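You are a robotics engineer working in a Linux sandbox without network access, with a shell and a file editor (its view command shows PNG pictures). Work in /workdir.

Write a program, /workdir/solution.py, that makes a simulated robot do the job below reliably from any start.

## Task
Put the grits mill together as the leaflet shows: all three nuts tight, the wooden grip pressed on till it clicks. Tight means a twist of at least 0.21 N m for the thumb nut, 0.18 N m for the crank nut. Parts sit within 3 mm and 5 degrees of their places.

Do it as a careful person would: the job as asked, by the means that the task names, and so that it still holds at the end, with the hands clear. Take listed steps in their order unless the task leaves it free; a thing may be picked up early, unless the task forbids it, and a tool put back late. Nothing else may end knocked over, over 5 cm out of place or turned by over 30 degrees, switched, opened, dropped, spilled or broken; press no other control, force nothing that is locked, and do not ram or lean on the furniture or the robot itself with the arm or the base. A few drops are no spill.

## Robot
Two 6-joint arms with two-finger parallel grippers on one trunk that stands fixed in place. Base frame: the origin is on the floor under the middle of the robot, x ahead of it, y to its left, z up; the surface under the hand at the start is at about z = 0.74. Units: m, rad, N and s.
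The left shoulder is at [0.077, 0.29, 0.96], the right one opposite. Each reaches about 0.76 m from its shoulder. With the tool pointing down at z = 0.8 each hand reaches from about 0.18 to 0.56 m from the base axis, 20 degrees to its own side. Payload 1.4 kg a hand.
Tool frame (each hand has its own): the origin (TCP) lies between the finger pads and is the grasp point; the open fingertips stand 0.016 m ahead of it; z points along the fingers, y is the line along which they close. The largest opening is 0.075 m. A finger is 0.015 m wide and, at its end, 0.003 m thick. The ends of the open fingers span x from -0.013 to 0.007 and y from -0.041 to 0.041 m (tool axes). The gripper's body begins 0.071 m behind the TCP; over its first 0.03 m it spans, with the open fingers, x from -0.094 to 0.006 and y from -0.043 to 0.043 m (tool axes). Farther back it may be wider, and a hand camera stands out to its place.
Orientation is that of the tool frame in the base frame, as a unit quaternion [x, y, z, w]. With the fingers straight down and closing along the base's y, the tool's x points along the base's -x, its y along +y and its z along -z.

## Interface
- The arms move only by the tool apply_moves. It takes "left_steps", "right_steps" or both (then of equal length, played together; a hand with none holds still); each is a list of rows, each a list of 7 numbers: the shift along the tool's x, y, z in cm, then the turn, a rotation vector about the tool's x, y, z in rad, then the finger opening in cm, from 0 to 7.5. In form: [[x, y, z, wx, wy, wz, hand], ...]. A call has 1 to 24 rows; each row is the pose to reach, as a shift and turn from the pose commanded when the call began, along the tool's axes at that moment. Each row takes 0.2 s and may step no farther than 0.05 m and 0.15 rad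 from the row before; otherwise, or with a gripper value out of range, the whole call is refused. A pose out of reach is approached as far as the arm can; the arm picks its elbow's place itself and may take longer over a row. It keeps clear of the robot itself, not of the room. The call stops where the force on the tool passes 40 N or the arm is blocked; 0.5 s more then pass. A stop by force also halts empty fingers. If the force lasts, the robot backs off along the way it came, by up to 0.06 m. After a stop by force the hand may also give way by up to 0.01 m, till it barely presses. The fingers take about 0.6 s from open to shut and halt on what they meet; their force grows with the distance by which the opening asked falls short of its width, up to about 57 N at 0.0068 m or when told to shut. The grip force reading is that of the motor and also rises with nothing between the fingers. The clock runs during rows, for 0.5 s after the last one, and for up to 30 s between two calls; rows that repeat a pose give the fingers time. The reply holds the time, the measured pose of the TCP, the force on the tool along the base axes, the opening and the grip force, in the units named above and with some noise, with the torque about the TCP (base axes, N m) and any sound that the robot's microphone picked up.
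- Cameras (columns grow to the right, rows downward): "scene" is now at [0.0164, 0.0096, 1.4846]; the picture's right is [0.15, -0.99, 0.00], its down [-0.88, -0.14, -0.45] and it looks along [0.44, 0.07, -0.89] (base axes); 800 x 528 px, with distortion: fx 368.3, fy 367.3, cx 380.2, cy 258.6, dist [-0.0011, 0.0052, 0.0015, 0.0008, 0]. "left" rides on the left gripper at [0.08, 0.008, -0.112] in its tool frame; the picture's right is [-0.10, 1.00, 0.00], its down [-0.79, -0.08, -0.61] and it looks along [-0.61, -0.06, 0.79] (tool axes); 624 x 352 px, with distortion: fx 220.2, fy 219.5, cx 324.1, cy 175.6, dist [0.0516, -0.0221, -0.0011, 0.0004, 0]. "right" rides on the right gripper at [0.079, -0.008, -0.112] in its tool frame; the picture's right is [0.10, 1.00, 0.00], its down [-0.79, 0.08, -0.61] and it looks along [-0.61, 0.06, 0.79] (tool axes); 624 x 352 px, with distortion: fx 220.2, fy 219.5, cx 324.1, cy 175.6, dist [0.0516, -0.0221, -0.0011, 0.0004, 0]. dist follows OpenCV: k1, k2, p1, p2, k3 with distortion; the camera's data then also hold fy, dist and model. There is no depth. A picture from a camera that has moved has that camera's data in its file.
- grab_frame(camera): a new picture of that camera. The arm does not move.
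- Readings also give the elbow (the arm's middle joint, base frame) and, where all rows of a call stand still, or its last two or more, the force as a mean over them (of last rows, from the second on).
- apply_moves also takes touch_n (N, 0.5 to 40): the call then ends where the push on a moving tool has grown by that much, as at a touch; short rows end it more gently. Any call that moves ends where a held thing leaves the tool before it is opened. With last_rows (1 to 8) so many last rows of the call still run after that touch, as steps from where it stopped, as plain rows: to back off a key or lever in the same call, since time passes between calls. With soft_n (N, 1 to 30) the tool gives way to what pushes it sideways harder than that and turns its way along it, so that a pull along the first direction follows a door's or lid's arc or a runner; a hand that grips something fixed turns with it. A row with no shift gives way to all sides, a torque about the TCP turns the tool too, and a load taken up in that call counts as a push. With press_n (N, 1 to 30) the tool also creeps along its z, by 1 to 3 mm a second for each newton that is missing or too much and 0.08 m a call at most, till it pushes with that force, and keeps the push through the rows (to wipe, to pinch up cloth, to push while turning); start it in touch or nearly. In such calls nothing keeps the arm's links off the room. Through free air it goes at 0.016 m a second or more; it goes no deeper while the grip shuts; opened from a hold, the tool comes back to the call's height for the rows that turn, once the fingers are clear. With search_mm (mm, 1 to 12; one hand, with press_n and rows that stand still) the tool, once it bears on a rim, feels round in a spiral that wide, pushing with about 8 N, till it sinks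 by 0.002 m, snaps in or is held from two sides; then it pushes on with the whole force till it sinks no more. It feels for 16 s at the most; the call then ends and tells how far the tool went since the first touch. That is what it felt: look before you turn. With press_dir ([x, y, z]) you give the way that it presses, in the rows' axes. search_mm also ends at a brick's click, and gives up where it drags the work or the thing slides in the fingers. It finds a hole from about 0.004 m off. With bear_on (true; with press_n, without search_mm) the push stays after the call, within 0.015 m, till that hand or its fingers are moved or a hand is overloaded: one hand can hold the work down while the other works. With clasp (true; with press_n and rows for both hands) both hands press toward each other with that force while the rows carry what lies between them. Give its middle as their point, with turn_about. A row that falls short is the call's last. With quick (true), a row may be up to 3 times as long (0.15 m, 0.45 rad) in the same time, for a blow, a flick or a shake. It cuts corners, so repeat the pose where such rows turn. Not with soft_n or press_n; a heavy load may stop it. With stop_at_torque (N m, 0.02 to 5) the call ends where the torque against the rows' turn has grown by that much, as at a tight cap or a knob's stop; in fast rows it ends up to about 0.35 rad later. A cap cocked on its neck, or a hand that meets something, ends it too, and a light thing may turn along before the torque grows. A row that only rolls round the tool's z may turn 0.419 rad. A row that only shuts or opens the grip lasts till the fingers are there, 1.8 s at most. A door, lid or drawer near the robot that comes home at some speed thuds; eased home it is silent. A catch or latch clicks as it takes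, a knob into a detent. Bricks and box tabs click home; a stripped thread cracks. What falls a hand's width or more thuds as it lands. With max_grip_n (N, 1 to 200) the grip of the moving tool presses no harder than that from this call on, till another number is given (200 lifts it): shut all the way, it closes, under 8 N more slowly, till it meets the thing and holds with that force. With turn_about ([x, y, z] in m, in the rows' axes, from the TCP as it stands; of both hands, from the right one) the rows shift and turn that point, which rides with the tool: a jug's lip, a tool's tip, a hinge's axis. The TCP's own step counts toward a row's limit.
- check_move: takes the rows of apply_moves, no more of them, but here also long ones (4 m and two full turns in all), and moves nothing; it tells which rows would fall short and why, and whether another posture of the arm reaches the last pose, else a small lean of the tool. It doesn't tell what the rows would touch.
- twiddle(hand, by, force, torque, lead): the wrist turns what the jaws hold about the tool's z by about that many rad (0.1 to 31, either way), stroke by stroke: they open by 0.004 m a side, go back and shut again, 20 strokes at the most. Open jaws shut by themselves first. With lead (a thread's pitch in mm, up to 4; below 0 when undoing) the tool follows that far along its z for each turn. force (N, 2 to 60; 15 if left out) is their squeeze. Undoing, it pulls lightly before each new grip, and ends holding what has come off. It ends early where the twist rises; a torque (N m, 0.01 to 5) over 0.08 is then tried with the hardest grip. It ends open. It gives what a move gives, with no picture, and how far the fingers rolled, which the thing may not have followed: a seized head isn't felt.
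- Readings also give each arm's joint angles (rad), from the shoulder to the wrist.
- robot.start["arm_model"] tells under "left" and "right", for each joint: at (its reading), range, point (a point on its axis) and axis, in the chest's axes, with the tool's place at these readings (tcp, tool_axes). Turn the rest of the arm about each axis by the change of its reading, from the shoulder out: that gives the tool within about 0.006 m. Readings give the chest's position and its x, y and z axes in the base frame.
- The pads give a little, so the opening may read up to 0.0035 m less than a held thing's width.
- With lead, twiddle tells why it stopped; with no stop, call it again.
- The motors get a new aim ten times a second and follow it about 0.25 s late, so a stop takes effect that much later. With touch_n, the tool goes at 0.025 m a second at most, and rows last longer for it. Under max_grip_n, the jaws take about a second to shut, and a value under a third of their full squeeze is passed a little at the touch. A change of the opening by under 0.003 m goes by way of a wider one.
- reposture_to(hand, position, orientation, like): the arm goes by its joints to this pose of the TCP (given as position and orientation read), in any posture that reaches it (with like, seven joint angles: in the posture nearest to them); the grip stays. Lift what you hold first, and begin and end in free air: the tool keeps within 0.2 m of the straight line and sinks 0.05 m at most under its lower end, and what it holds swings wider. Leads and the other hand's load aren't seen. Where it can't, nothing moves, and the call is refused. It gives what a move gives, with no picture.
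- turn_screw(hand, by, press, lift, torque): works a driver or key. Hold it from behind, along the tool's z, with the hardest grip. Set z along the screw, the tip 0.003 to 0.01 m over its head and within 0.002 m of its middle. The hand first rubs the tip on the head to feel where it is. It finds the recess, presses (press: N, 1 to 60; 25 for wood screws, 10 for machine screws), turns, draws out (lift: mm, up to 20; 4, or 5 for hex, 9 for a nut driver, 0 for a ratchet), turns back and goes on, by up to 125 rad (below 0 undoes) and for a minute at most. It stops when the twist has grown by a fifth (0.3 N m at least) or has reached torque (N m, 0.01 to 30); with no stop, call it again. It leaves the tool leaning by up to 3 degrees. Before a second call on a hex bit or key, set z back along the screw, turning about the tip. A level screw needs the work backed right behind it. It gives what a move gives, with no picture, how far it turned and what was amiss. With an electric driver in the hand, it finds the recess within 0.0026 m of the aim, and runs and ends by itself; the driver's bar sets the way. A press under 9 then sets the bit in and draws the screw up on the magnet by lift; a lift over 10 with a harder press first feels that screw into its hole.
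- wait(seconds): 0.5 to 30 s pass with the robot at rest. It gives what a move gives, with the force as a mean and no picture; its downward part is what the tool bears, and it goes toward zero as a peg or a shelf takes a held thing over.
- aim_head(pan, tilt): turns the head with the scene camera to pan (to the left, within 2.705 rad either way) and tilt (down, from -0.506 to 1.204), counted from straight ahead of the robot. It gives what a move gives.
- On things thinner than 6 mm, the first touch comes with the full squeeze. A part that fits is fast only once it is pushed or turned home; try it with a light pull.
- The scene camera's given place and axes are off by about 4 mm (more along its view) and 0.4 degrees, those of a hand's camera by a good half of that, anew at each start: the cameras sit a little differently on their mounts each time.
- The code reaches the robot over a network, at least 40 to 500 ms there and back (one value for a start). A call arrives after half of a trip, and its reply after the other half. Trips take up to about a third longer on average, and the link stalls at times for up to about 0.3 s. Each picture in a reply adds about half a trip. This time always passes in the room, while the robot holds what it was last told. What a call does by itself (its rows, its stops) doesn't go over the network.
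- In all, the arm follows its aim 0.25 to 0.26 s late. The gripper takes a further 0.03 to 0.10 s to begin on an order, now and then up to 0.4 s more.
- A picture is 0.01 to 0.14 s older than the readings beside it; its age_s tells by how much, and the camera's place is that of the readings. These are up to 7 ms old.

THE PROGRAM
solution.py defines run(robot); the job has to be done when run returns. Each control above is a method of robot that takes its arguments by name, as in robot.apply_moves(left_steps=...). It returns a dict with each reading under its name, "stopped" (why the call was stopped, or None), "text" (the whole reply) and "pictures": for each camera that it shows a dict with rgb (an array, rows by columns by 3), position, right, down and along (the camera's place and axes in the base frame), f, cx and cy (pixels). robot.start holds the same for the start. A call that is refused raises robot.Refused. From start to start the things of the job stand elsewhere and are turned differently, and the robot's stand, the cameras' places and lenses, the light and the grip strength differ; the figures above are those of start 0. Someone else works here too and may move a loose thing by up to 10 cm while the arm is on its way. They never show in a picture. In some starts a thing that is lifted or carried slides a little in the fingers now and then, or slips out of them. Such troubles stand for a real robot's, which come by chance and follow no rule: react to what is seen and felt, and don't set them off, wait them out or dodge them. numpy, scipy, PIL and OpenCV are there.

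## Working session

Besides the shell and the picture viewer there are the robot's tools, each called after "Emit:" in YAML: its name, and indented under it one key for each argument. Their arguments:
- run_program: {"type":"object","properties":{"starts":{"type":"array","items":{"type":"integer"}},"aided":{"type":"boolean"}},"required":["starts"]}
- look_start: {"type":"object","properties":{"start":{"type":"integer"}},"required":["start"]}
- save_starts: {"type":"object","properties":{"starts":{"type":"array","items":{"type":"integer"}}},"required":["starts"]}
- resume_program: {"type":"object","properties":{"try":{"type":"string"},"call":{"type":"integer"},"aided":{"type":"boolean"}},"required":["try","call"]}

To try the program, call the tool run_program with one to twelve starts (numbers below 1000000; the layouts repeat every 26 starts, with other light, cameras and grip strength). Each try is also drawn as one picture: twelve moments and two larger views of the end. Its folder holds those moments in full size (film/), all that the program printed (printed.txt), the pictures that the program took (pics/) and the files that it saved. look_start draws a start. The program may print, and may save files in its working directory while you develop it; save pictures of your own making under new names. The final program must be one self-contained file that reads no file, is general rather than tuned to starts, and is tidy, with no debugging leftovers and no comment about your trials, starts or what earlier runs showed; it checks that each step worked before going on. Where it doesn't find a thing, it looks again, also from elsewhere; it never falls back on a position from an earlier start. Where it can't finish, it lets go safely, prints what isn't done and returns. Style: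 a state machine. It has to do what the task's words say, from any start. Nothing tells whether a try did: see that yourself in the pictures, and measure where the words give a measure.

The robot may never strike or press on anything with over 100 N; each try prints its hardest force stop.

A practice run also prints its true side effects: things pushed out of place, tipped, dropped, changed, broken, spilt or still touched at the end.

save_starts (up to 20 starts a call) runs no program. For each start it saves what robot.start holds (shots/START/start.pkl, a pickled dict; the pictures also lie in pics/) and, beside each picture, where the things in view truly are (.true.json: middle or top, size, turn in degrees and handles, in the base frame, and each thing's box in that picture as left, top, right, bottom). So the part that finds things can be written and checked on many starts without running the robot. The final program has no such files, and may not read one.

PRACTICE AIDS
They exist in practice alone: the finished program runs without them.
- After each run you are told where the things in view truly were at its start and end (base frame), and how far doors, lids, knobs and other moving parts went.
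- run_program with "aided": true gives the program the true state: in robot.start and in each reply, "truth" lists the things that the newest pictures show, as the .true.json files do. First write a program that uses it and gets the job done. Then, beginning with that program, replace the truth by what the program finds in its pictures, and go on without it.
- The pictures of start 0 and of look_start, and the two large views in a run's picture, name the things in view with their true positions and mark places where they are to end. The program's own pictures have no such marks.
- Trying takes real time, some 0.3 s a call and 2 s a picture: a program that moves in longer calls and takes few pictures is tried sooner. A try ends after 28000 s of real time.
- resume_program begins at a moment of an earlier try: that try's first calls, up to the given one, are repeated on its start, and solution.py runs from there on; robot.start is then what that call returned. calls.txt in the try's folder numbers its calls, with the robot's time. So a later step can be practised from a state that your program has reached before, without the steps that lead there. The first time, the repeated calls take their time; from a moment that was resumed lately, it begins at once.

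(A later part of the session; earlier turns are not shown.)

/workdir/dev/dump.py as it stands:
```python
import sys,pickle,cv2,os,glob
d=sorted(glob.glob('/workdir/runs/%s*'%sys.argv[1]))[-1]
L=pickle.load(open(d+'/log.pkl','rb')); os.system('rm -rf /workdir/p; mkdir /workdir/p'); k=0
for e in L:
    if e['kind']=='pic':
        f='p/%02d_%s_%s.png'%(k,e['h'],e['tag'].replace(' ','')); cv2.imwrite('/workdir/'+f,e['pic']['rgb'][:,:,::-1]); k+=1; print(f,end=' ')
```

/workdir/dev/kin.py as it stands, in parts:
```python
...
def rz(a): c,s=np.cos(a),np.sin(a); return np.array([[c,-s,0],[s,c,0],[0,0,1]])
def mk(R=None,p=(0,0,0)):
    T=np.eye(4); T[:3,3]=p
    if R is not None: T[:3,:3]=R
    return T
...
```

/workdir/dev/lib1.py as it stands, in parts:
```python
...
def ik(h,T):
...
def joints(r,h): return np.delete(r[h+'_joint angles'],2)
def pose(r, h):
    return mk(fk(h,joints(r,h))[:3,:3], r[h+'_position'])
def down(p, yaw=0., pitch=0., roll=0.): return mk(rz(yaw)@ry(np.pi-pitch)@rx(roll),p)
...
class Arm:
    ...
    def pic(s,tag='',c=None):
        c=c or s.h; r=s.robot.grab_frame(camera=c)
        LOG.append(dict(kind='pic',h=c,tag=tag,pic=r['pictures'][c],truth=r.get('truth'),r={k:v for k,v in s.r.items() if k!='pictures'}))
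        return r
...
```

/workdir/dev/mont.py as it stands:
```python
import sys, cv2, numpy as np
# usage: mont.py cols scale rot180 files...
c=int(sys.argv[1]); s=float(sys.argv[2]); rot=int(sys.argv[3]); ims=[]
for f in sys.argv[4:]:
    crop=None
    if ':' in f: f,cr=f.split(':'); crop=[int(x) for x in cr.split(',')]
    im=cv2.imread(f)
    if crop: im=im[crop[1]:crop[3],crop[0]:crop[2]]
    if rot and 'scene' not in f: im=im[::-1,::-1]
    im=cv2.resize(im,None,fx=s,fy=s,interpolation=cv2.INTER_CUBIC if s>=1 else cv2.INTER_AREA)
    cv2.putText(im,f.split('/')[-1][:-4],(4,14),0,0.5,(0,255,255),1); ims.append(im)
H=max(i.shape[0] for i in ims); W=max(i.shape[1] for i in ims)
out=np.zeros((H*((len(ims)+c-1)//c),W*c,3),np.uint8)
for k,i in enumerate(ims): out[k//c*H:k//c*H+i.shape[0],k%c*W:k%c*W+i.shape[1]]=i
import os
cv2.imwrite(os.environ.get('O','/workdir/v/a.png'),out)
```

View /workdir/v/a.png

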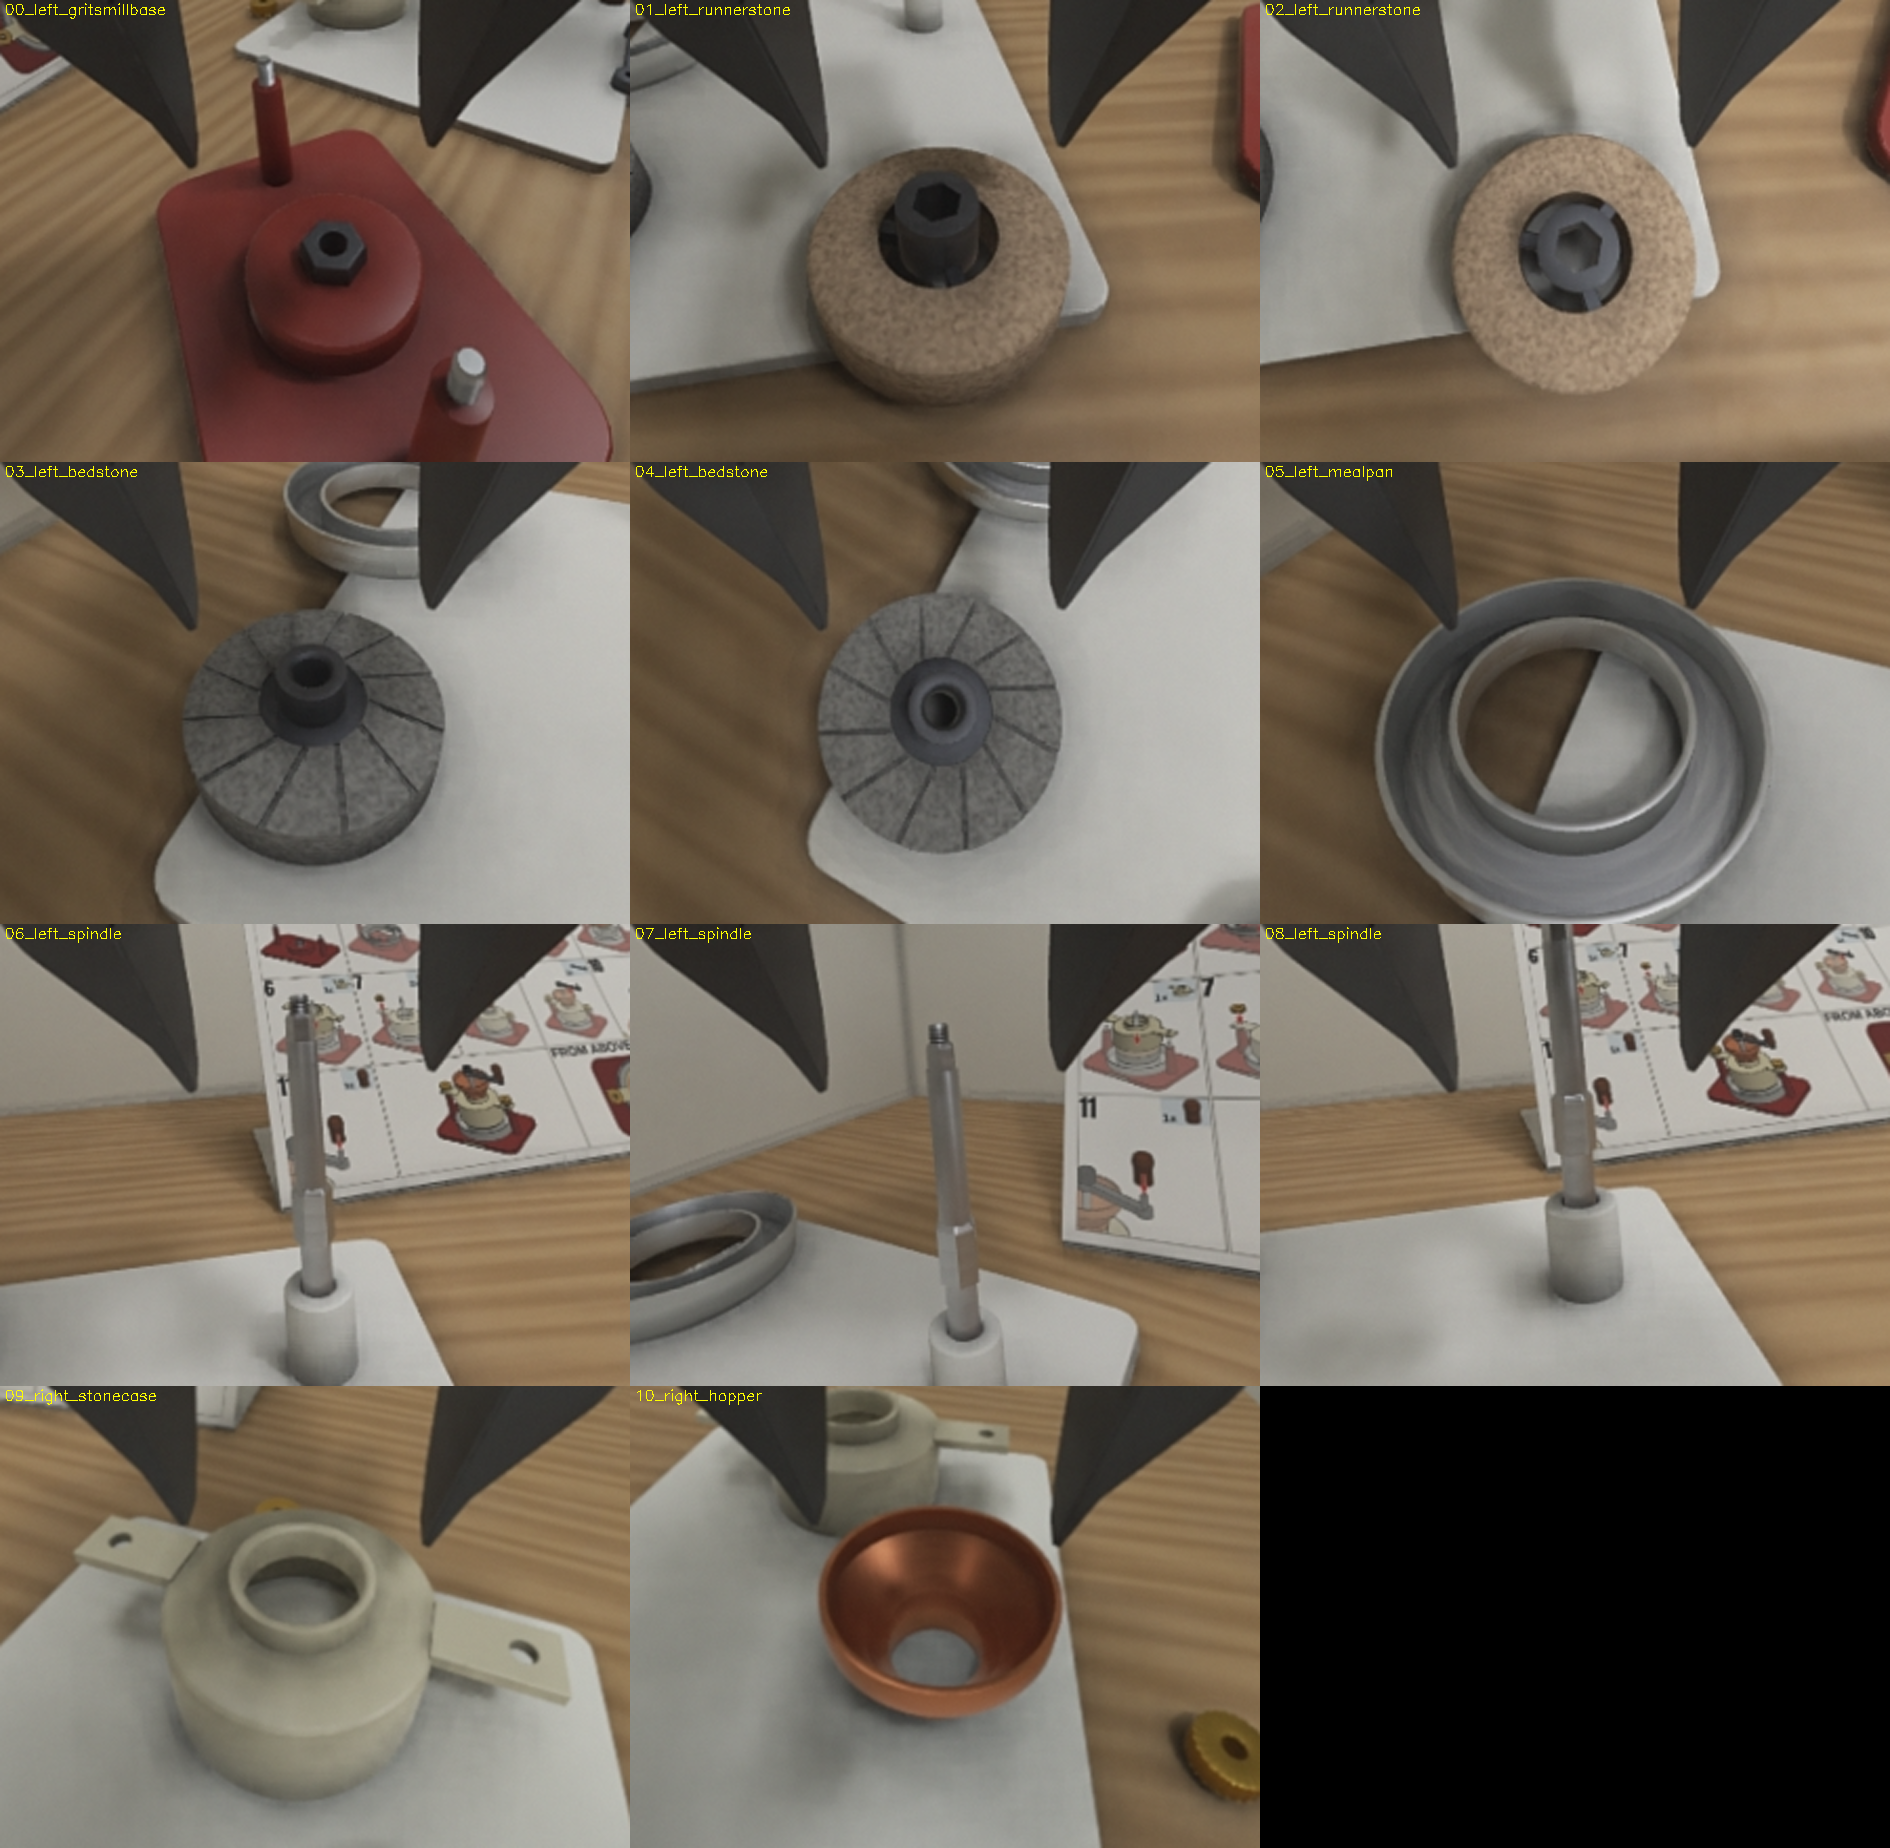

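View /workdir/v/b.png

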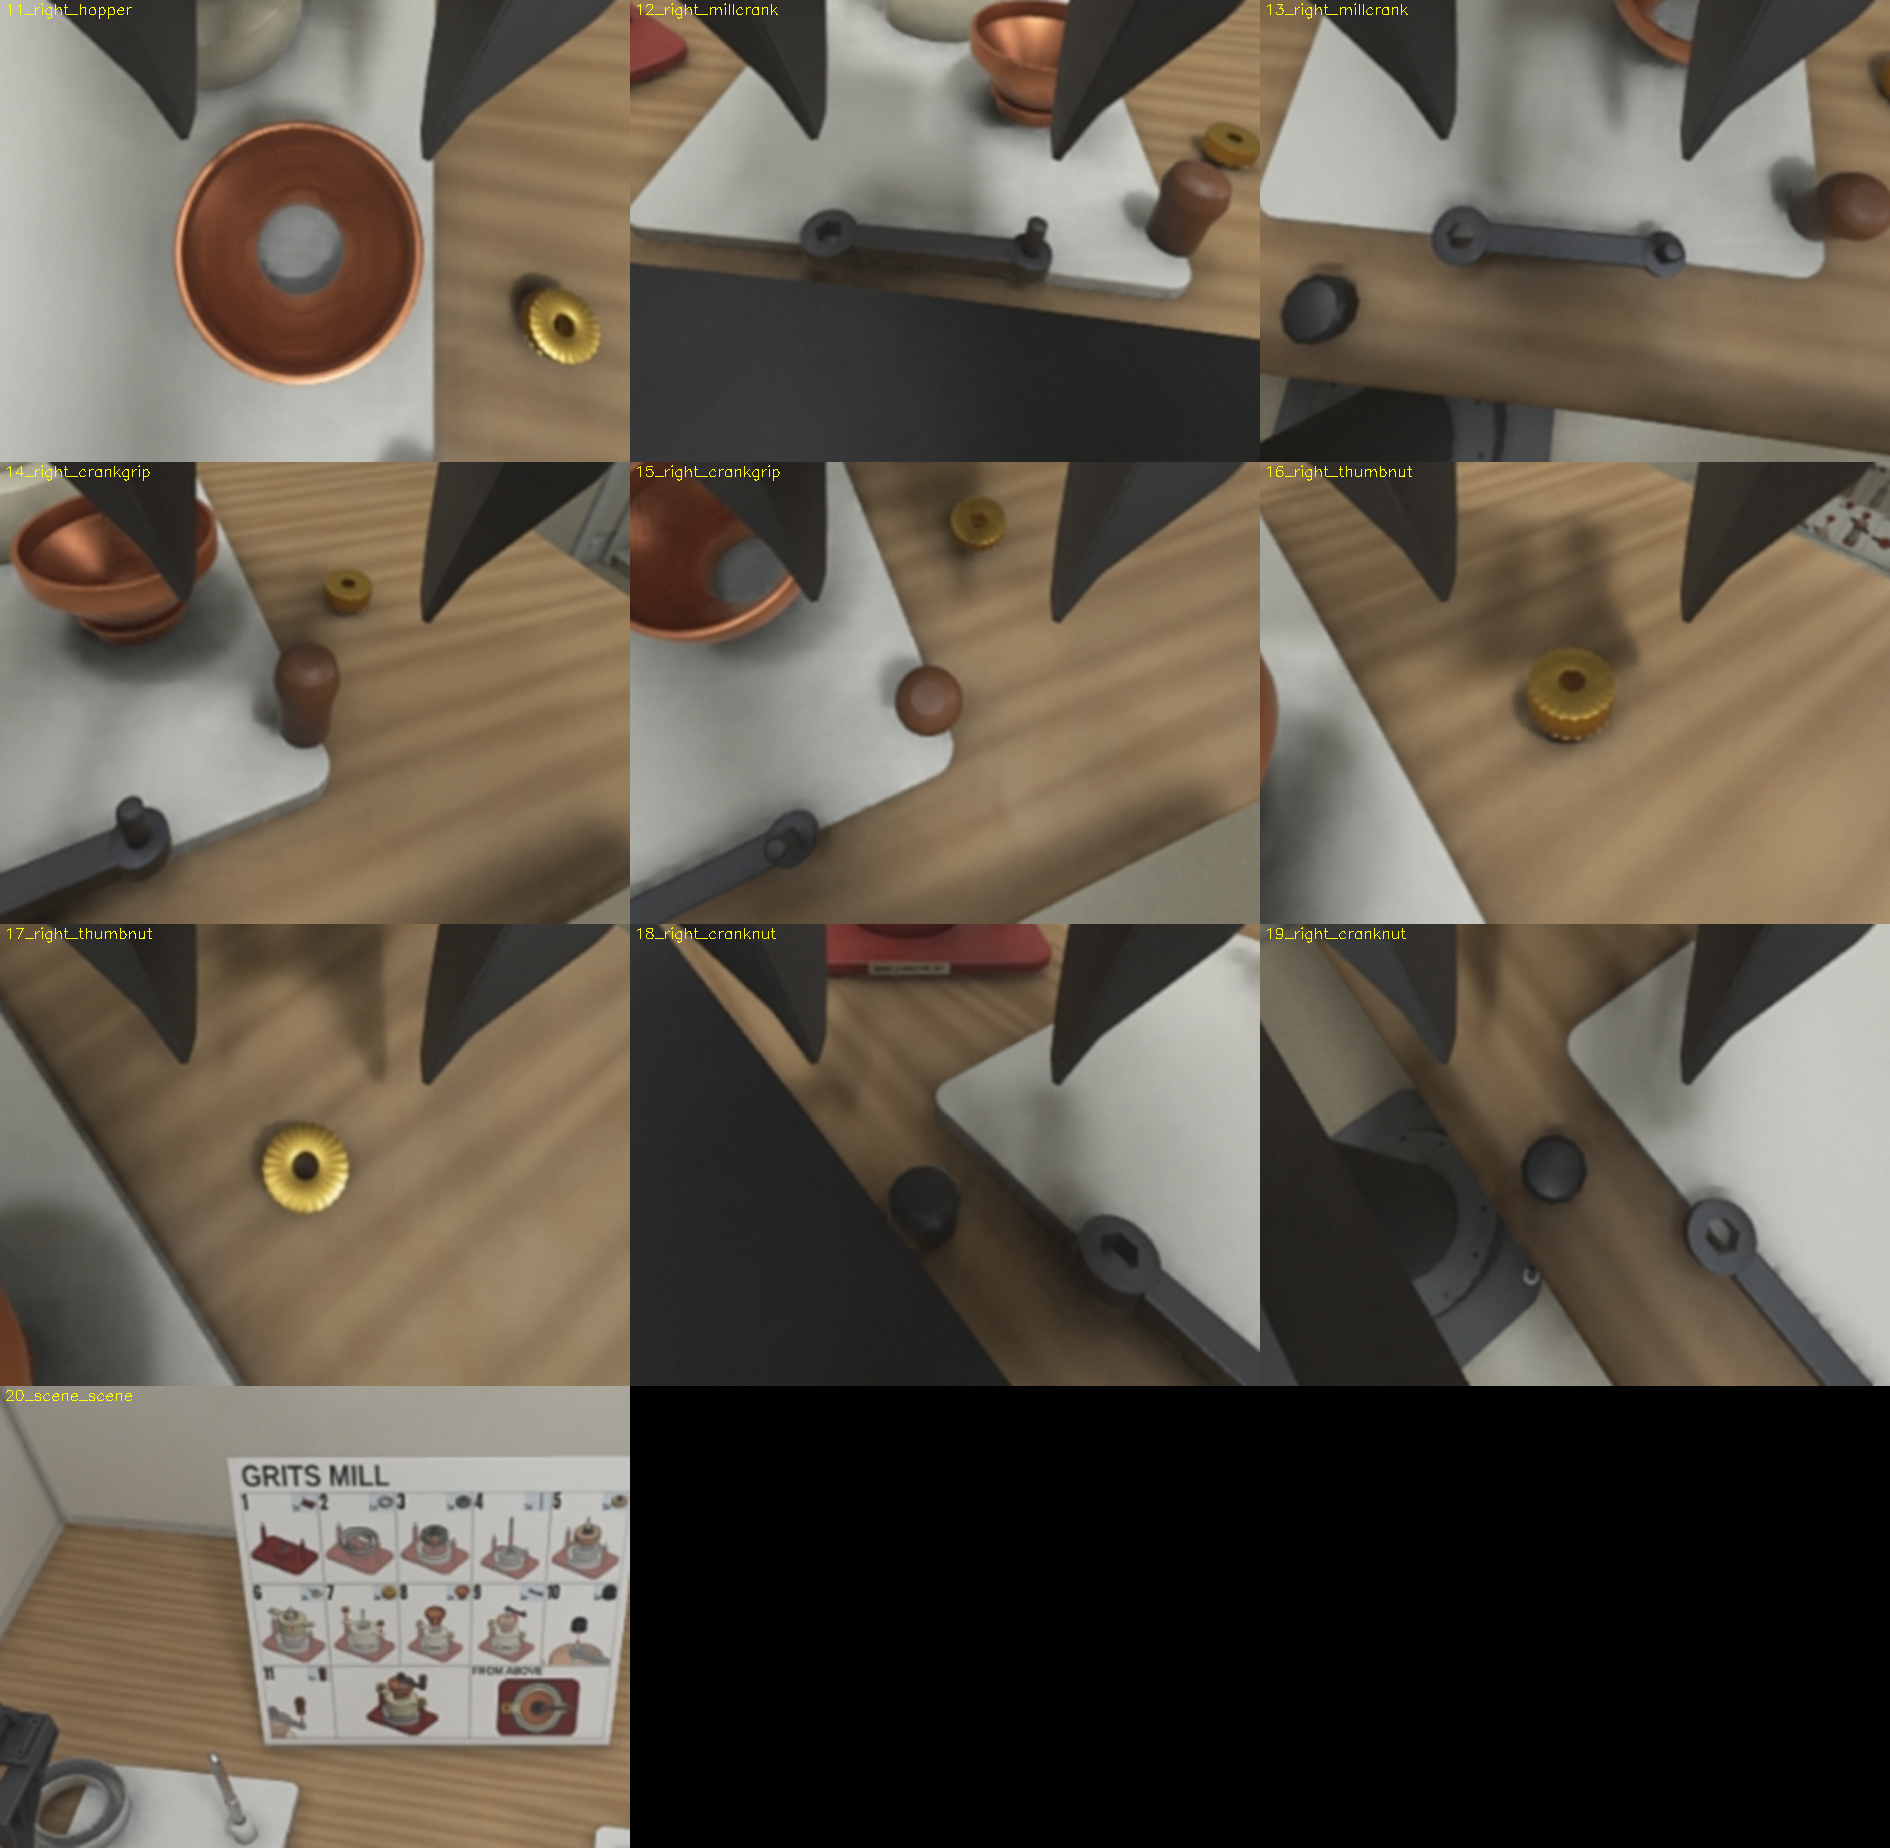

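```bash
cd /workdir
python3 - <<'EOF'
import sys; sys.path.insert(0,'dev')
from lib1 import *
L=pickle.load(open('runs/004_start0/log.pkl','rb'))
prev={}
for e in L[:52]:
    if e['kind']=='move':
        h=e['h']; q=joints(e['r'],h); qc=ik(h,e['cmd'])
        if h in prev: print(h[0],q.round(2),'dq',(q-prev[h]).round(2),'cmd-q mrad',((qc-q)*1000).round(0))
        prev[h]=q
EOF
```

```text
l [ 0.65  0.28  1.94  0.62  1.51 -0.23] dq [ 0.    0.01  0.09 -0.14 -0.   -0.01] cmd-q mrad [  5.  16.  11. -17.  -7.  -5.]
l [ 0.65  0.26  1.88  0.73  1.5  -0.23] dq [ 0.   -0.02 -0.07  0.11 -0.   -0.  ] cmd-q mrad [  5. -20. -16.  13.  -5.  -3.]
l [-0.1  -0.23  2.34  0.72  1.54 -0.09] dq [-0.75 -0.49  0.46 -0.01  0.04  0.14] cmd-q mrad [ -2. -12.  11.  12.  -1.  -5.]
l [-0.1  -0.06  2.57  0.34  1.54 -0.09] dq [ 0.    0.17  0.23 -0.39  0.    0.  ] cmd-q mrad [ -2.  11.   6. -20.  -1.  -5.]
l [-0.08  0.54  1.9   0.97  1.58 -0.08] dq [ 0.03  0.6  -0.67  0.64  0.04  0.02] cmd-q mrad [  7.  18. -16.  20.  10.  10.]
l [-0.07  0.42  1.76  1.27  1.58 -0.07] dq [ 0.   -0.12 -0.14  0.29  0.    0.  ] cmd-q mrad [  4.  -9. -17.  17.   8.   7.]
l [-0.63  0.17  1.96  0.73  1.57 -0.04] dq [-0.56 -0.25  0.2  -0.54 -0.01  0.03] cmd-q mrad [ -0. -22.  12. -16.  -8.  13.]
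l [-0.63  0.3   2.15  0.38  1.57 -0.04] dq [ 0.    0.13  0.19 -0.35  0.    0.  ] cmd-q mrad [ -0.  12.   9. -17.  -8.   9.]
l [-0.63  0.89  1.28  1.25  1.58 -0.03] dq [ 0.    0.59 -0.88  0.86  0.01  0.01] cmd-q mrad [  3.  21. -21.  23.   2.   7.]
l [-0.48  0.74  1.18  0.97  1.57  0.01] dq [ 0.15 -0.16 -0.1  -0.27 -0.01  0.04] cmd-q mrad [  4. -26. -11. -12.   6.  11.]
l [-0.48  0.78  1.37  0.68  1.57  0.01] dq [ 0.    0.05  0.19 -0.29  0.    0.  ] cmd-q mrad [  4.  14.  14. -17.   6.   7.]
l [-0.48  0.73  1.19  0.94  1.57  0.02] dq [ 0.   -0.06 -0.18  0.26  0.    0.  ] cmd-q mrad [  4. -15. -18.  25.   6.   5.]
l [-0.05  0.02  2.43 -0.18  1.52 -0.02] dq [ 0.44 -0.7   1.24 -1.11 -0.05 -0.04] cmd-q mrad [  1. -21.  17. -30.  10.  -8.]
l [0.22 0.14 2.23 0.1  2.23 0.67] dq [ 0.27  0.12 -0.2   0.27  0.7   0.69] cmd-q mrad [  7.  17. -20.  28.  22.  21.]
l [-0.04  0.16  2.52 -0.45  1.55 -0.01] dq [-0.26  0.02  0.3  -0.55 -0.67 -0.68] cmd-q mrad [ -6.  12.   7. -13. -18. -17.]
l [-0.48  0.18  1.74  1.2   1.56 -0.48] dq [-0.44  0.02 -0.78  1.65  0.01 -0.46] cmd-q mrad [ -4.  13. -13.  13.  12. -10.]
r [0.22 0.51 1.48 0.86 1.57 0.01] dq [ 0.7   0.33 -0.27 -0.36 -0.01  0.48] cmd-q mrad [  1.  18. -20. -12.   9.  10.]
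r [0.22 0.58 1.59 0.67 1.57 0.01] dq [ 0.    0.07  0.11 -0.19  0.    0.  ] cmd-q mrad [  1.  11.  11. -24.   9.   8.]
r [0.22 0.55 1.47 0.84 1.57 0.01] dq [ 0.   -0.03 -0.12  0.17  0.    0.  ] cmd-q mrad [  1. -21.  -8.  12.   9.   8.]
r [0.11 0.06 2.08 0.72 1.6  0.09] dq [-0.11 -0.49  0.61 -0.12  0.03  0.07] cmd-q mrad [ -7. -14.  10. -12.   7.  14.]
r [0.11 0.14 2.24 0.46 1.6  0.09] dq [ 0.    0.08  0.15 -0.25  0.    0.  ] cmd-q mrad [ -7.  15.   5. -16.   7.  14.]
r [0.08 0.78 1.38 1.26 1.56 0.08] dq [-0.03  0.64 -0.86  0.79 -0.04 -0.01] cmd-q mrad [ -8.  23. -22.  21.  -9.  -7.]
r [0.08 0.76 1.24 1.46 1.56 0.08] dq [-0.   -0.02 -0.14  0.2   0.    0.  ] cmd-q mrad [ -6. -21. -16.  15.  -9.  -7.]
r [ 0.46 -0.36  2.42  0.83  1.69  0.43] dq [ 0.38 -1.12  1.17 -0.64  0.13  0.35] cmd-q mrad [  5.  -4.  14. -19.  12.  15.]
r [ 0.46 -0.24  2.62  0.5   1.7   0.44] dq [ 0.01  0.12  0.2  -0.33  0.    0.01] cmd-q mrad [ -0.  11.  10. -25.   7.   5.]
r [0.27 0.44 2.   0.97 1.5  0.26] dq [-0.19  0.68 -0.62  0.48 -0.19 -0.17] cmd-q mrad [ -8.  17. -18.  21. -10. -10.]
r [0.27 0.35 1.87 1.23 1.5  0.26] dq [-0.   -0.1  -0.13  0.26  0.   -0.  ] cmd-q mrad [ -6. -13. -15.  16. -10.  -8.]
r [-0.1  -0.3   2.38  0.8   1.67  0.37] dq [-0.37 -0.65  0.51 -0.43  0.17  0.11] cmd-q mrad [ -2.  -7.  14. -20.  14.  15.]
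r [-0.1  -0.17  2.58  0.46  1.67  0.37] dq [ 0.    0.13  0.2  -0.34  0.    0.  ] cmd-q mrad [ -2.   5.  10. -21.  12.  13.]
r [-0.26  0.47  1.94  1.    1.51  0.24] dq [-0.16  0.64 -0.64  0.54 -0.16 -0.13] cmd-q mrad [ -5.  18. -16.  19. -10.  -7.]
r [-0.25  0.38  1.82  1.24  1.51  0.24] dq [ 0.   -0.09 -0.12  0.25 -0.    0.  ] cmd-q mrad [ -7. -12. -16.  17.  -8.  -7.]
r [-0.29  0.12  2.01  0.77  1.7   0.48] dq [-0.03 -0.26  0.19 -0.48  0.2   0.24] cmd-q mrad [ -7. -20.  14. -21.  10.  13.]
r [-0.29  0.35  2.25  0.29  1.71  0.48] dq [-0.    0.22  0.24 -0.48  0.    0.01] cmd-q mrad [ -5.  10.  13. -28.   8.   8.]
```

```bash
cd /workdir; cat > dev/vis.py <<'EOF'
import cv2
from kin import *
inv=np.linalg.inv
def rv(R): return Rot.from_matrix(R[:3,:3]).as_rotvec()
def ex(v): return Rot.from_rotvec(v).as_matrix()
def app(T,p): return np.asarray(p)@T[:3,:3].T+T[:3,3]
def unit(v): return v/np.maximum(np.linalg.norm(v,axis=-1,keepdims=True),1e-12)
def circle(r,z,n=48,x=0):
    a=np.arange(n)*2*np.pi/n
    return np.c_[x+r*np.cos(a),r*np.sin(a),np.full(n,z)]
def hexagon(flats,z,n=48,turn=0.):
    a=np.arange(n)*2*np.pi/n
    return circle(flats/2/np.cos((a-turn)%(np.pi/3)-np.pi/6),z,n)
def slab(x0,x1,half,r,z,n=5):
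    out=[]
    for k,(x,y) in enumerate([(x1-r,half-r),(x0+r,half-r),(x0+r,r-half),(x1-r,r-half)]):
        a=(k+np.linspace(0,1,n))*np.pi/2
        out.append(np.c_[x+r*np.cos(a),y+r*np.sin(a),np.full(n,z)])
    return np.vstack(out)
def lathe(profile,n=48,x=0): return [circle(max(r,0.01),z,n,x) for r,z in profile]
class Shape:
    """lofts: (material, rings); rings run up the outside and down the inside, closed."""
    def __init__(s,lofts,counts=None):
        Q,QM,A,B,N1,N2,M,K=[],[],[],[],[],[],[],[]
        for k,(m,rings) in enumerate(lofts):
            v=np.array(rings)/1000; up=np.roll(v,-1,0); nx=np.roll(v,-1,1); far=np.roll(up,-1,1)
            n=unit(np.cross(far-v,up-nx)*1e6)
            Q.append(np.stack([v,nx,far,up],2).reshape(-1,4,3)); QM+=[m]*len(Q[-1])
            for a,b,n2 in ((v,nx,np.roll(n,1,0)),(up,v,np.roll(n,1,1))):
                A.append(a.reshape(-1,3)); B.append(b.reshape(-1,3)); N1.append(n.reshape(-1,3)); N2.append(n2.reshape(-1,3)); M+=[m]*len(A[-1]); K+=[k]*len(A[-1])
        s.quads=np.vstack(Q); s.qmat=np.array(QM); s.qn=unit(np.cross(s.quads[:,2]-s.quads[:,0],s.quads[:,3]-s.quads[:,1])*1e6)
        A,B,N1,N2=map(np.vstack,(A,B,N1,N2)); ln=np.linalg.norm(B-A,axis=1); t=unit(B-A)
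        bend=np.arctan2((np.cross(N1,N2)*t).sum(1),(N1*N2).sum(1))
        s.counts=np.where((ln>1e-4)&((bend>0.01)|(bend<-0.5)),np.ceil(ln/0.002),0).astype(int) if counts is None else counts
        i=np.repeat(np.arange(len(A)),s.counts); f=(np.arange(len(i))-np.repeat(np.cumsum(s.counts)-s.counts,s.counts)+0.5)/s.counts[i]
        s.p=A[i]+(B-A)[i]*f[:,None]; s.t=(B-A)[i]/s.counts[i,None]; s.n1=N1[i]; s.n2=N2[i]; s.bend=bend[i]; s.mat=np.array(M)[i]; s.loft=np.array(K)[i]
class View:
    def __init__(s,pic):
        s.K=np.array([[pic['f'],0,pic['cx']],[0,pic['fy'],pic['cy']],[0,0,1]]); s.dist=np.array(pic['dist'],float)
        u,_,vt=np.linalg.svd(np.c_[pic['right'],pic['down'],pic['along']])
        s.T=mk(u@vt,pic['position']); s.T0=s.T.copy()
        s.rgb=pic['rgb']; s.h,s.w=s.rgb.shape[:2]
        s.img=cv2.GaussianBlur(np.log(s.rgb.astype(np.float32)+25),(0,0),0.5)
        s.lin=cv2.GaussianBlur(s.rgb.astype(np.float32),(0,0),0.5)
        s.mask=np.zeros((s.h,s.w),np.uint8)
    def px(s,P):
        z=np.maximum(P[...,2],1e-3); x=np.clip(P[...,0]/z,-9,9); y=np.clip(P[...,1]/z,-9,9); r=np.minimum(x*x+y*y,3.0); k1,k2,p1,p2,_=s.dist
        g=1+k1*r+k2*r*r
        return np.stack([s.K[0,0]*(x*g+2*p1*x*y+p2*(r+2*x*x))+s.K[0,2],s.K[1,1]*(y*g+p1*(r+2*y*y)+2*p2*x*y)+s.K[1,2]],-1)
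    def ray(s,uv):
        xy=cv2.undistortPoints(np.array(uv,float).reshape(-1,1,2),s.K,s.dist).reshape(-1,2)
        return np.c_[xy,np.ones(len(xy))]@s.T[:3,:3].T
    def on(s,uv,z):
        d=s.ray(uv); return s.T[:3,3]+d*((z-s.T[2,3])/d[:,2:])
def edges(view,items,gap=2.5):
    """items: (shape, pose in camera). returns per item indices of visible samples, contour flag, outward sign"""
    quads=[];normals=[]
    for sh,T in items:
        q=app(T,sh.quads); n=sh.qn@T[:3,:3].T; ok=((n*q[:,0]).sum(1)<0)&(q[:,:,2].min(1)>0.005); quads.append(q[ok]); normals.append(n[ok])
    q=np.vstack(quads); qn=np.vstack(normals); qd=(qn*q[:,0]).sum(1); q2=(q[:,:,:2]/q[:,:,2:]).astype(np.float32); lo=q2.min(1); hi=q2.max(1)
    out=[]
    for sh,T in items:
        d=sh.p-inv(T)[:3,3]; f1=(d*sh.n1).sum(1)<0; f2=(d*sh.n2).sum(1)<0
        contour=(f1!=f2)&(sh.bend>0); i=np.flatnonzero(contour|(f1&f2&(np.abs(sh.bend)>0.5)))
        P=app(T,sh.p[i]); uv=view.px(P); ln=np.linalg.norm(view.px(P+sh.t[i]@T[:3,:3].T)-uv,axis=1)
        ok=(np.diff(np.floor(np.cumsum(ln)/gap),prepend=0)>0)&(P[:,2]>0.02)&(uv.min(1)>3)&(uv[:,0]<view.w-4)&(uv[:,1]<view.h-4)
        ok[ok]=view.mask[uv[ok,1].round().astype(int),uv[ok,0].round().astype(int)]==0
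        i=i[ok]; P=P[ok]; nb=unit(sh.n1[i]+sh.n2[i])@T[:3,:3].T; P=P+nb*0.0002; p=(P[:,:2]/P[:,2:]).astype(np.float32)
        a,b=np.nonzero((p[:,None,0]>=lo[:,0])&(p[:,None,0]<=hi[:,0])&(p[:,None,1]>=lo[:,1])&(p[:,None,1]<=hi[:,1]))
        e=q2[b]-p[a,None]; e2=np.roll(e,-1,1)
        hit=((e[:,:,0]*e2[:,:,1]-e[:,:,1]*e2[:,:,0])<=0).all(1)&((qn[b]*P[a]).sum(1)<qd[b]-1e-5)
        ok=np.ones(len(i),bool); ok[a[hit]]=False
        out.append((i[ok],contour[i[ok]]))
    return out
def frame(view,sh,T,i):
    P=app(T,sh.p[i]); uv=view.px(P); t=unit(view.px(P+sh.t[i]@T[:3,:3].T*0.01)-uv); n=np.c_[t[:,1],-t[:,0]]
    o=view.px(P+(sh.n1[i]+sh.n2[i])@T[:3,:3].T*1e-5)-uv
    return P,uv,n*np.where((o*n).sum(1)<0,-1,1)[:,None]
def peaks(view,uv,n,reach,keep=5):
    s=np.arange(-reach-1,reach+1.01,0.5); t=np.c_[-n[:,1],n[:,0]]; prof=0
    for o in (-1.2,0,1.2):
        xy=(uv[:,None]+n[:,None]*s[None,:,None]+t[:,None]*o).astype(np.float32)
        prof=prof+cv2.remap(view.lin,xy[...,0],xy[...,1],cv2.INTER_CUBIC,borderMode=cv2.BORDER_REPLICATE)/3
    g=np.linalg.norm(prof[:,2:]-prof[:,:-2],axis=2); lum=prof[:,2:-2].mean(2); s=s[2:-2]
    a,b,c=g[:,:-2],g[:,1:-1],g[:,2:]
    pos=s+0.25*(a-c)/np.minimum(a-2*b+c,-1e-6); e=np.where((b>=a)&(b>c),b/(lum+25),0)
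    k=np.argsort(-e,1)[:,:keep]; e=np.take_along_axis(e,k,1)
    return np.where(e>0,np.take_along_axis(pos,k,1),0), e*e/(e*e+0.08**2)
def jac(view,P,n):
    """d(n.uv)/dP"""
    uv=view.px(P); return np.stack([((view.px(P+1e-6*e)-uv)*n).sum(1)/1e-6 for e in np.eye(3)],1)
def draw(view,items,scale=3,crop=None,cols=None):
    im=cv2.resize(view.rgb[:,:,::-1],None,fx=scale,fy=scale,interpolation=cv2.INTER_CUBIC)
    im=(255*(im/255.)**0.75).astype(np.uint8); al=[]
    for k,((sh,T),(i,c)) in enumerate(zip(items,edges(view,items))):
        uv=view.px(app(T,sh.p[i])); al.append(uv)
        for (u,v),cc in zip((uv+0.5)*scale-0.5,c): cv2.circle(im,(int(round(u*4)),int(round(v*4))),3,(0,255,0) if cc else (255,255,0),-1,cv2.LINE_AA,2)
    if crop is not None:
        uv=al[crop] if isinstance(crop,int) else np.vstack([al[c] for c in crop])
        if len(uv):
            lo=np.maximum((uv.min(0)-12)*scale,0).astype(int); hi=((uv.max(0)+12)*scale).astype(int); im=im[lo[1]:hi[1],lo[0]:hi[0]]
    return im
def sheet(ims,cols,size,path='/workdir/v/a.png',labels=None,rot=True):
    W,H=size; out=np.zeros((H*((len(ims)+cols-1)//cols),W*cols,3),np.uint8)
    for k,im in enumerate(ims):
        f=min(W/im.shape[1],H/im.shape[0]); im=cv2.resize(im,(int(im.shape[1]*f),int(im.shape[0]*f)),interpolation=cv2.INTER_AREA if f<1 else cv2.INTER_CUBIC)
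        if rot: im=im[::-1,::-1].copy()
        if labels: cv2.putText(im,str(labels[k]),(3,14),0,0.5,(0,0,0),3); cv2.putText(im,str(labels[k]),(3,14),0,0.5,(0,255,255),1)
        out[k//cols*H:k//cols*H+im.shape[0],k%cols*W:k%cols*W+im.shape[1]]=im
    cv2.imwrite(path,out)
EOF
cat > dev/geo.py <<'EOF'
from vis import *
D=dict(
base=dict(t=12,cr=16,ch=1.5,pr=35,pz=30,pch=1.5,hx=23,hz=40,hole=6.3,px=78,por=8,poz=82,sr=4),
pan=dict(r0=63,wo=2,ri=36.5,wi=2.2,zi=18,fl=2),
bed=dict(h=20,ch=1,pr=18,hr=12,ho=7),
runner=dict(h=22,ch=1.5,eye=20,hr=13,hx=15),
spindle=dict(r=6,z0=44,z1=66,z2=124,z3=134,hx=10,sr=4),
case=dict(z1=42,z2=48,nr=24,ni=20,ew=13,e0=38,e1=42,hx=78,hr=4.7),
hopper=dict(nr=19.5,ni=17,f0=9,f1=12,fr=24,c0=16,c1=44,w=2.5),
crank=dict(t=10,aw=6,at=9,px=84,pr=4,hx=11,a0=1),
thumb=dict(ho=4,z0=4,r0=9,ch=1),
cap=dict(z1=13,rt=9,r=13),
grip=dict(r0=10,z1=16,r1=10.5,z2=28,z3=36,rt=8),
board=dict(cr=12,sx=80,sy=70,sr=12),
)
def build(n,d,counts=None):
    class P: pass
    p=P(); p.__dict__.update(d)
    if n=='base':
        L=[('red',[slab(-100,100,72,p.cr,0),slab(-100,100,72,p.cr,p.t-p.ch),slab(-100+p.ch,100-p.ch,72-p.ch,p.cr-p.ch,p.t),slab(-1,1,1,.5,p.t),slab(-1,1,1,.5,0)]),
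           ('red',lathe([(0,p.t),(p.pr,p.t),(p.pr,p.pz-p.pch),(p.pr-p.pch,p.pz),(0,p.pz)])),
           ('iron',[hexagon(p.hx,p.pz,24),hexagon(p.hx,p.hz,24),circle(p.hole,p.hz,24),circle(p.hole,p.pz,24)])]
        for x in (-p.px,p.px): L+=[('red',lathe([(0,p.t),(p.por,p.t),(p.por,p.poz),(0,p.poz)],24,x)),('steel',lathe([(0,p.poz),(p.sr,p.poz),(p.sr,96),(p.sr-1,97),(0,97)],16,x))]
    if n=='pan': L=[('steel',lathe([(p.ri,0),(p.r0,0),(66,22),(66-p.wo,22),(p.r0-p.wo,p.fl),(p.ri+p.wi,p.fl),(p.ri+p.wi,p.zi),(p.ri,p.zi)]))]
    if n=='bed': L=[('granite',lathe([(p.pr,0),(45,0),(45,p.h),(p.pr,p.h)])),('iron',lathe([(p.ho,10),(p.pr,10),(p.pr,p.h),(p.hr,p.h),(p.hr,34),(p.ho,34)],24))]
    if n=='runner': L=[('sand',lathe([(p.eye,0),(45,0),(45,p.h-p.ch),(45-p.ch,p.h),(p.eye,p.h)])),('iron',[circle(p.hr,14),circle(p.hr,38),hexagon(p.hx,38),hexagon(p.hx,14)])]
    if n=='spindle': L=[('steel',lathe([(0,0),(p.r-1,0),(p.r,1),(p.r,p.z0)],24)+[hexagon(14,p.z0,24),hexagon(14,p.z1,24)]+lathe([(p.r,p.z1+1),(p.r,p.z2)],24)+[hexagon(p.hx,p.z2,24),hexagon(p.hx,p.z3,24)]+lathe([(p.sr,p.z3),(p.sr,142),(p.sr-1,143),(0,143)],24))]
    if n=='case':
        L=[('cream',lathe([(48,0),(51,0),(51,p.z1),(p.nr,p.z2),(p.nr,58),(p.ni,58),(p.ni,p.z2-3),(48,p.z1-3)]))]
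        for s in (1,-1):
            rings=[slab(49,91,p.ew,.2,p.e0),slab(49,91,p.ew,.2,p.e1),slab(p.hx-p.hr-.01,p.hx+p.hr+.01,p.hr+.01,p.hr,p.e1),slab(p.hx-p.hr-.01,p.hx+p.hr+.01,p.hr+.01,p.hr,p.e0)]
            L.append(('cream',[r*[s,s,1] for r in rings]))
    if n=='hopper': L=[('copper',lathe([(p.ni,0),(p.nr,0),(p.nr,p.f0),(p.fr,p.f0),(p.fr,p.f1),(p.nr,p.f1),(p.nr,p.c0),(43,p.c1),(43,54),(43-p.w,54),(43-p.w,p.c1+1),(p.ni,p.c0+1)]))]
    if n=='crank': L=[('iron',[circle(12,0,24),circle(12,p.t,24),hexagon(p.hx,p.t,24),hexagon(p.hx,0,24)]),('iron',[slab(10,p.px,p.aw,.01,p.a0,1),slab(10,p.px,p.aw,.01,p.at,1),slab(40,40.02,.01,.001,p.at,1),slab(40,40.02,.01,.001,p.a0,1)]),('iron',lathe([(0,0),(93-p.px,0),(93-p.px,p.t),(p.pr,p.t),(p.pr,27),(p.pr-1,28),(0,28)],24,p.px))]
    if n=='thumb': L=[('brass',lathe([(p.ho,0),(p.r0,0),(p.r0,p.z0),(13.8,p.z0),(13.8,15-p.ch),(13.8-p.ch,15),(p.ho,15)],24))]
    if n=='cap': L=[('black',lathe([(0,0),(p.r,0),(p.r,p.z1),(p.rt,16),(0,16)],24))]
    if n=='grip': L=[('walnut',lathe([(0,0),(p.r0,0),(p.r1,p.z1),(13,p.z2),(13,p.z3),(p.rt,41),(0,41)],24))]
    if n=='board' or n=='board2':
        L=[('white',[slab(-125,125,150,p.cr,0),slab(-125,125,150,p.cr,10),slab(-1,1,1,.5,10),slab(-1,1,1,.5,0)])]
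        if n=='board': L.append(('white',[r+[p.sx,p.sy,0] for r in lathe([(7,10),(p.sr,10),(p.sr,40),(7,40)],24)]))
    return Shape(L,counts)
NAMES={'grits mill base':'base','meal pan':'pan','bed stone':'bed','mill spindle':'spindle','runner stone':'runner','stone case':'case','hopper':'hopper','mill crank':'crank','thumb nut':'thumb','crank nut':'cap','crank grip':'grip','white board':'board'}
def tpose(t):
    n=NAMES[t['name']]
    if n=='board' and t['size'][2]<0.02: n='board2'
    T=mk(rz(np.radians(t['yaw'])),t['centre'])@mk(None,(-0.0405 if n=='crank' else 0,0,0)); T[2,3]=t['foot_top_z'][0] if t['tilt']==0 else t['centre'][2]-t['size'][2]/2
    return n,T
EOF
cat > dev/t1.py <<'EOF'
from geo import *
import pickle,time
L=[e for e in pickle.load(open('../runs/004_start0/log.pkl','rb')) if e['kind']=='pic']
S={n:build(n,d) for n,d in D.items()}; S['board2']=build('board2',D['board'])
W=[tpose(t) for t in L[-1]['truth'] if t['name']!='leaflet']
ims=[]
for k in (0,1,7,9,12,17):
    v=View(L[k]['pic']); t0=time.time()
    ims.append(draw(v,[(S[n],inv(v.T)@T) for n,T in W],2)); print(time.time()-t0)
sheet(ims,2,(936,528))
EOF
cd dev; python3 t1.py
```

```text
0.09282922744750977
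0.07866764068603516
0.03111100196838379
0.044512271881103516
0.06999492645263672
0.032886505126953125
```

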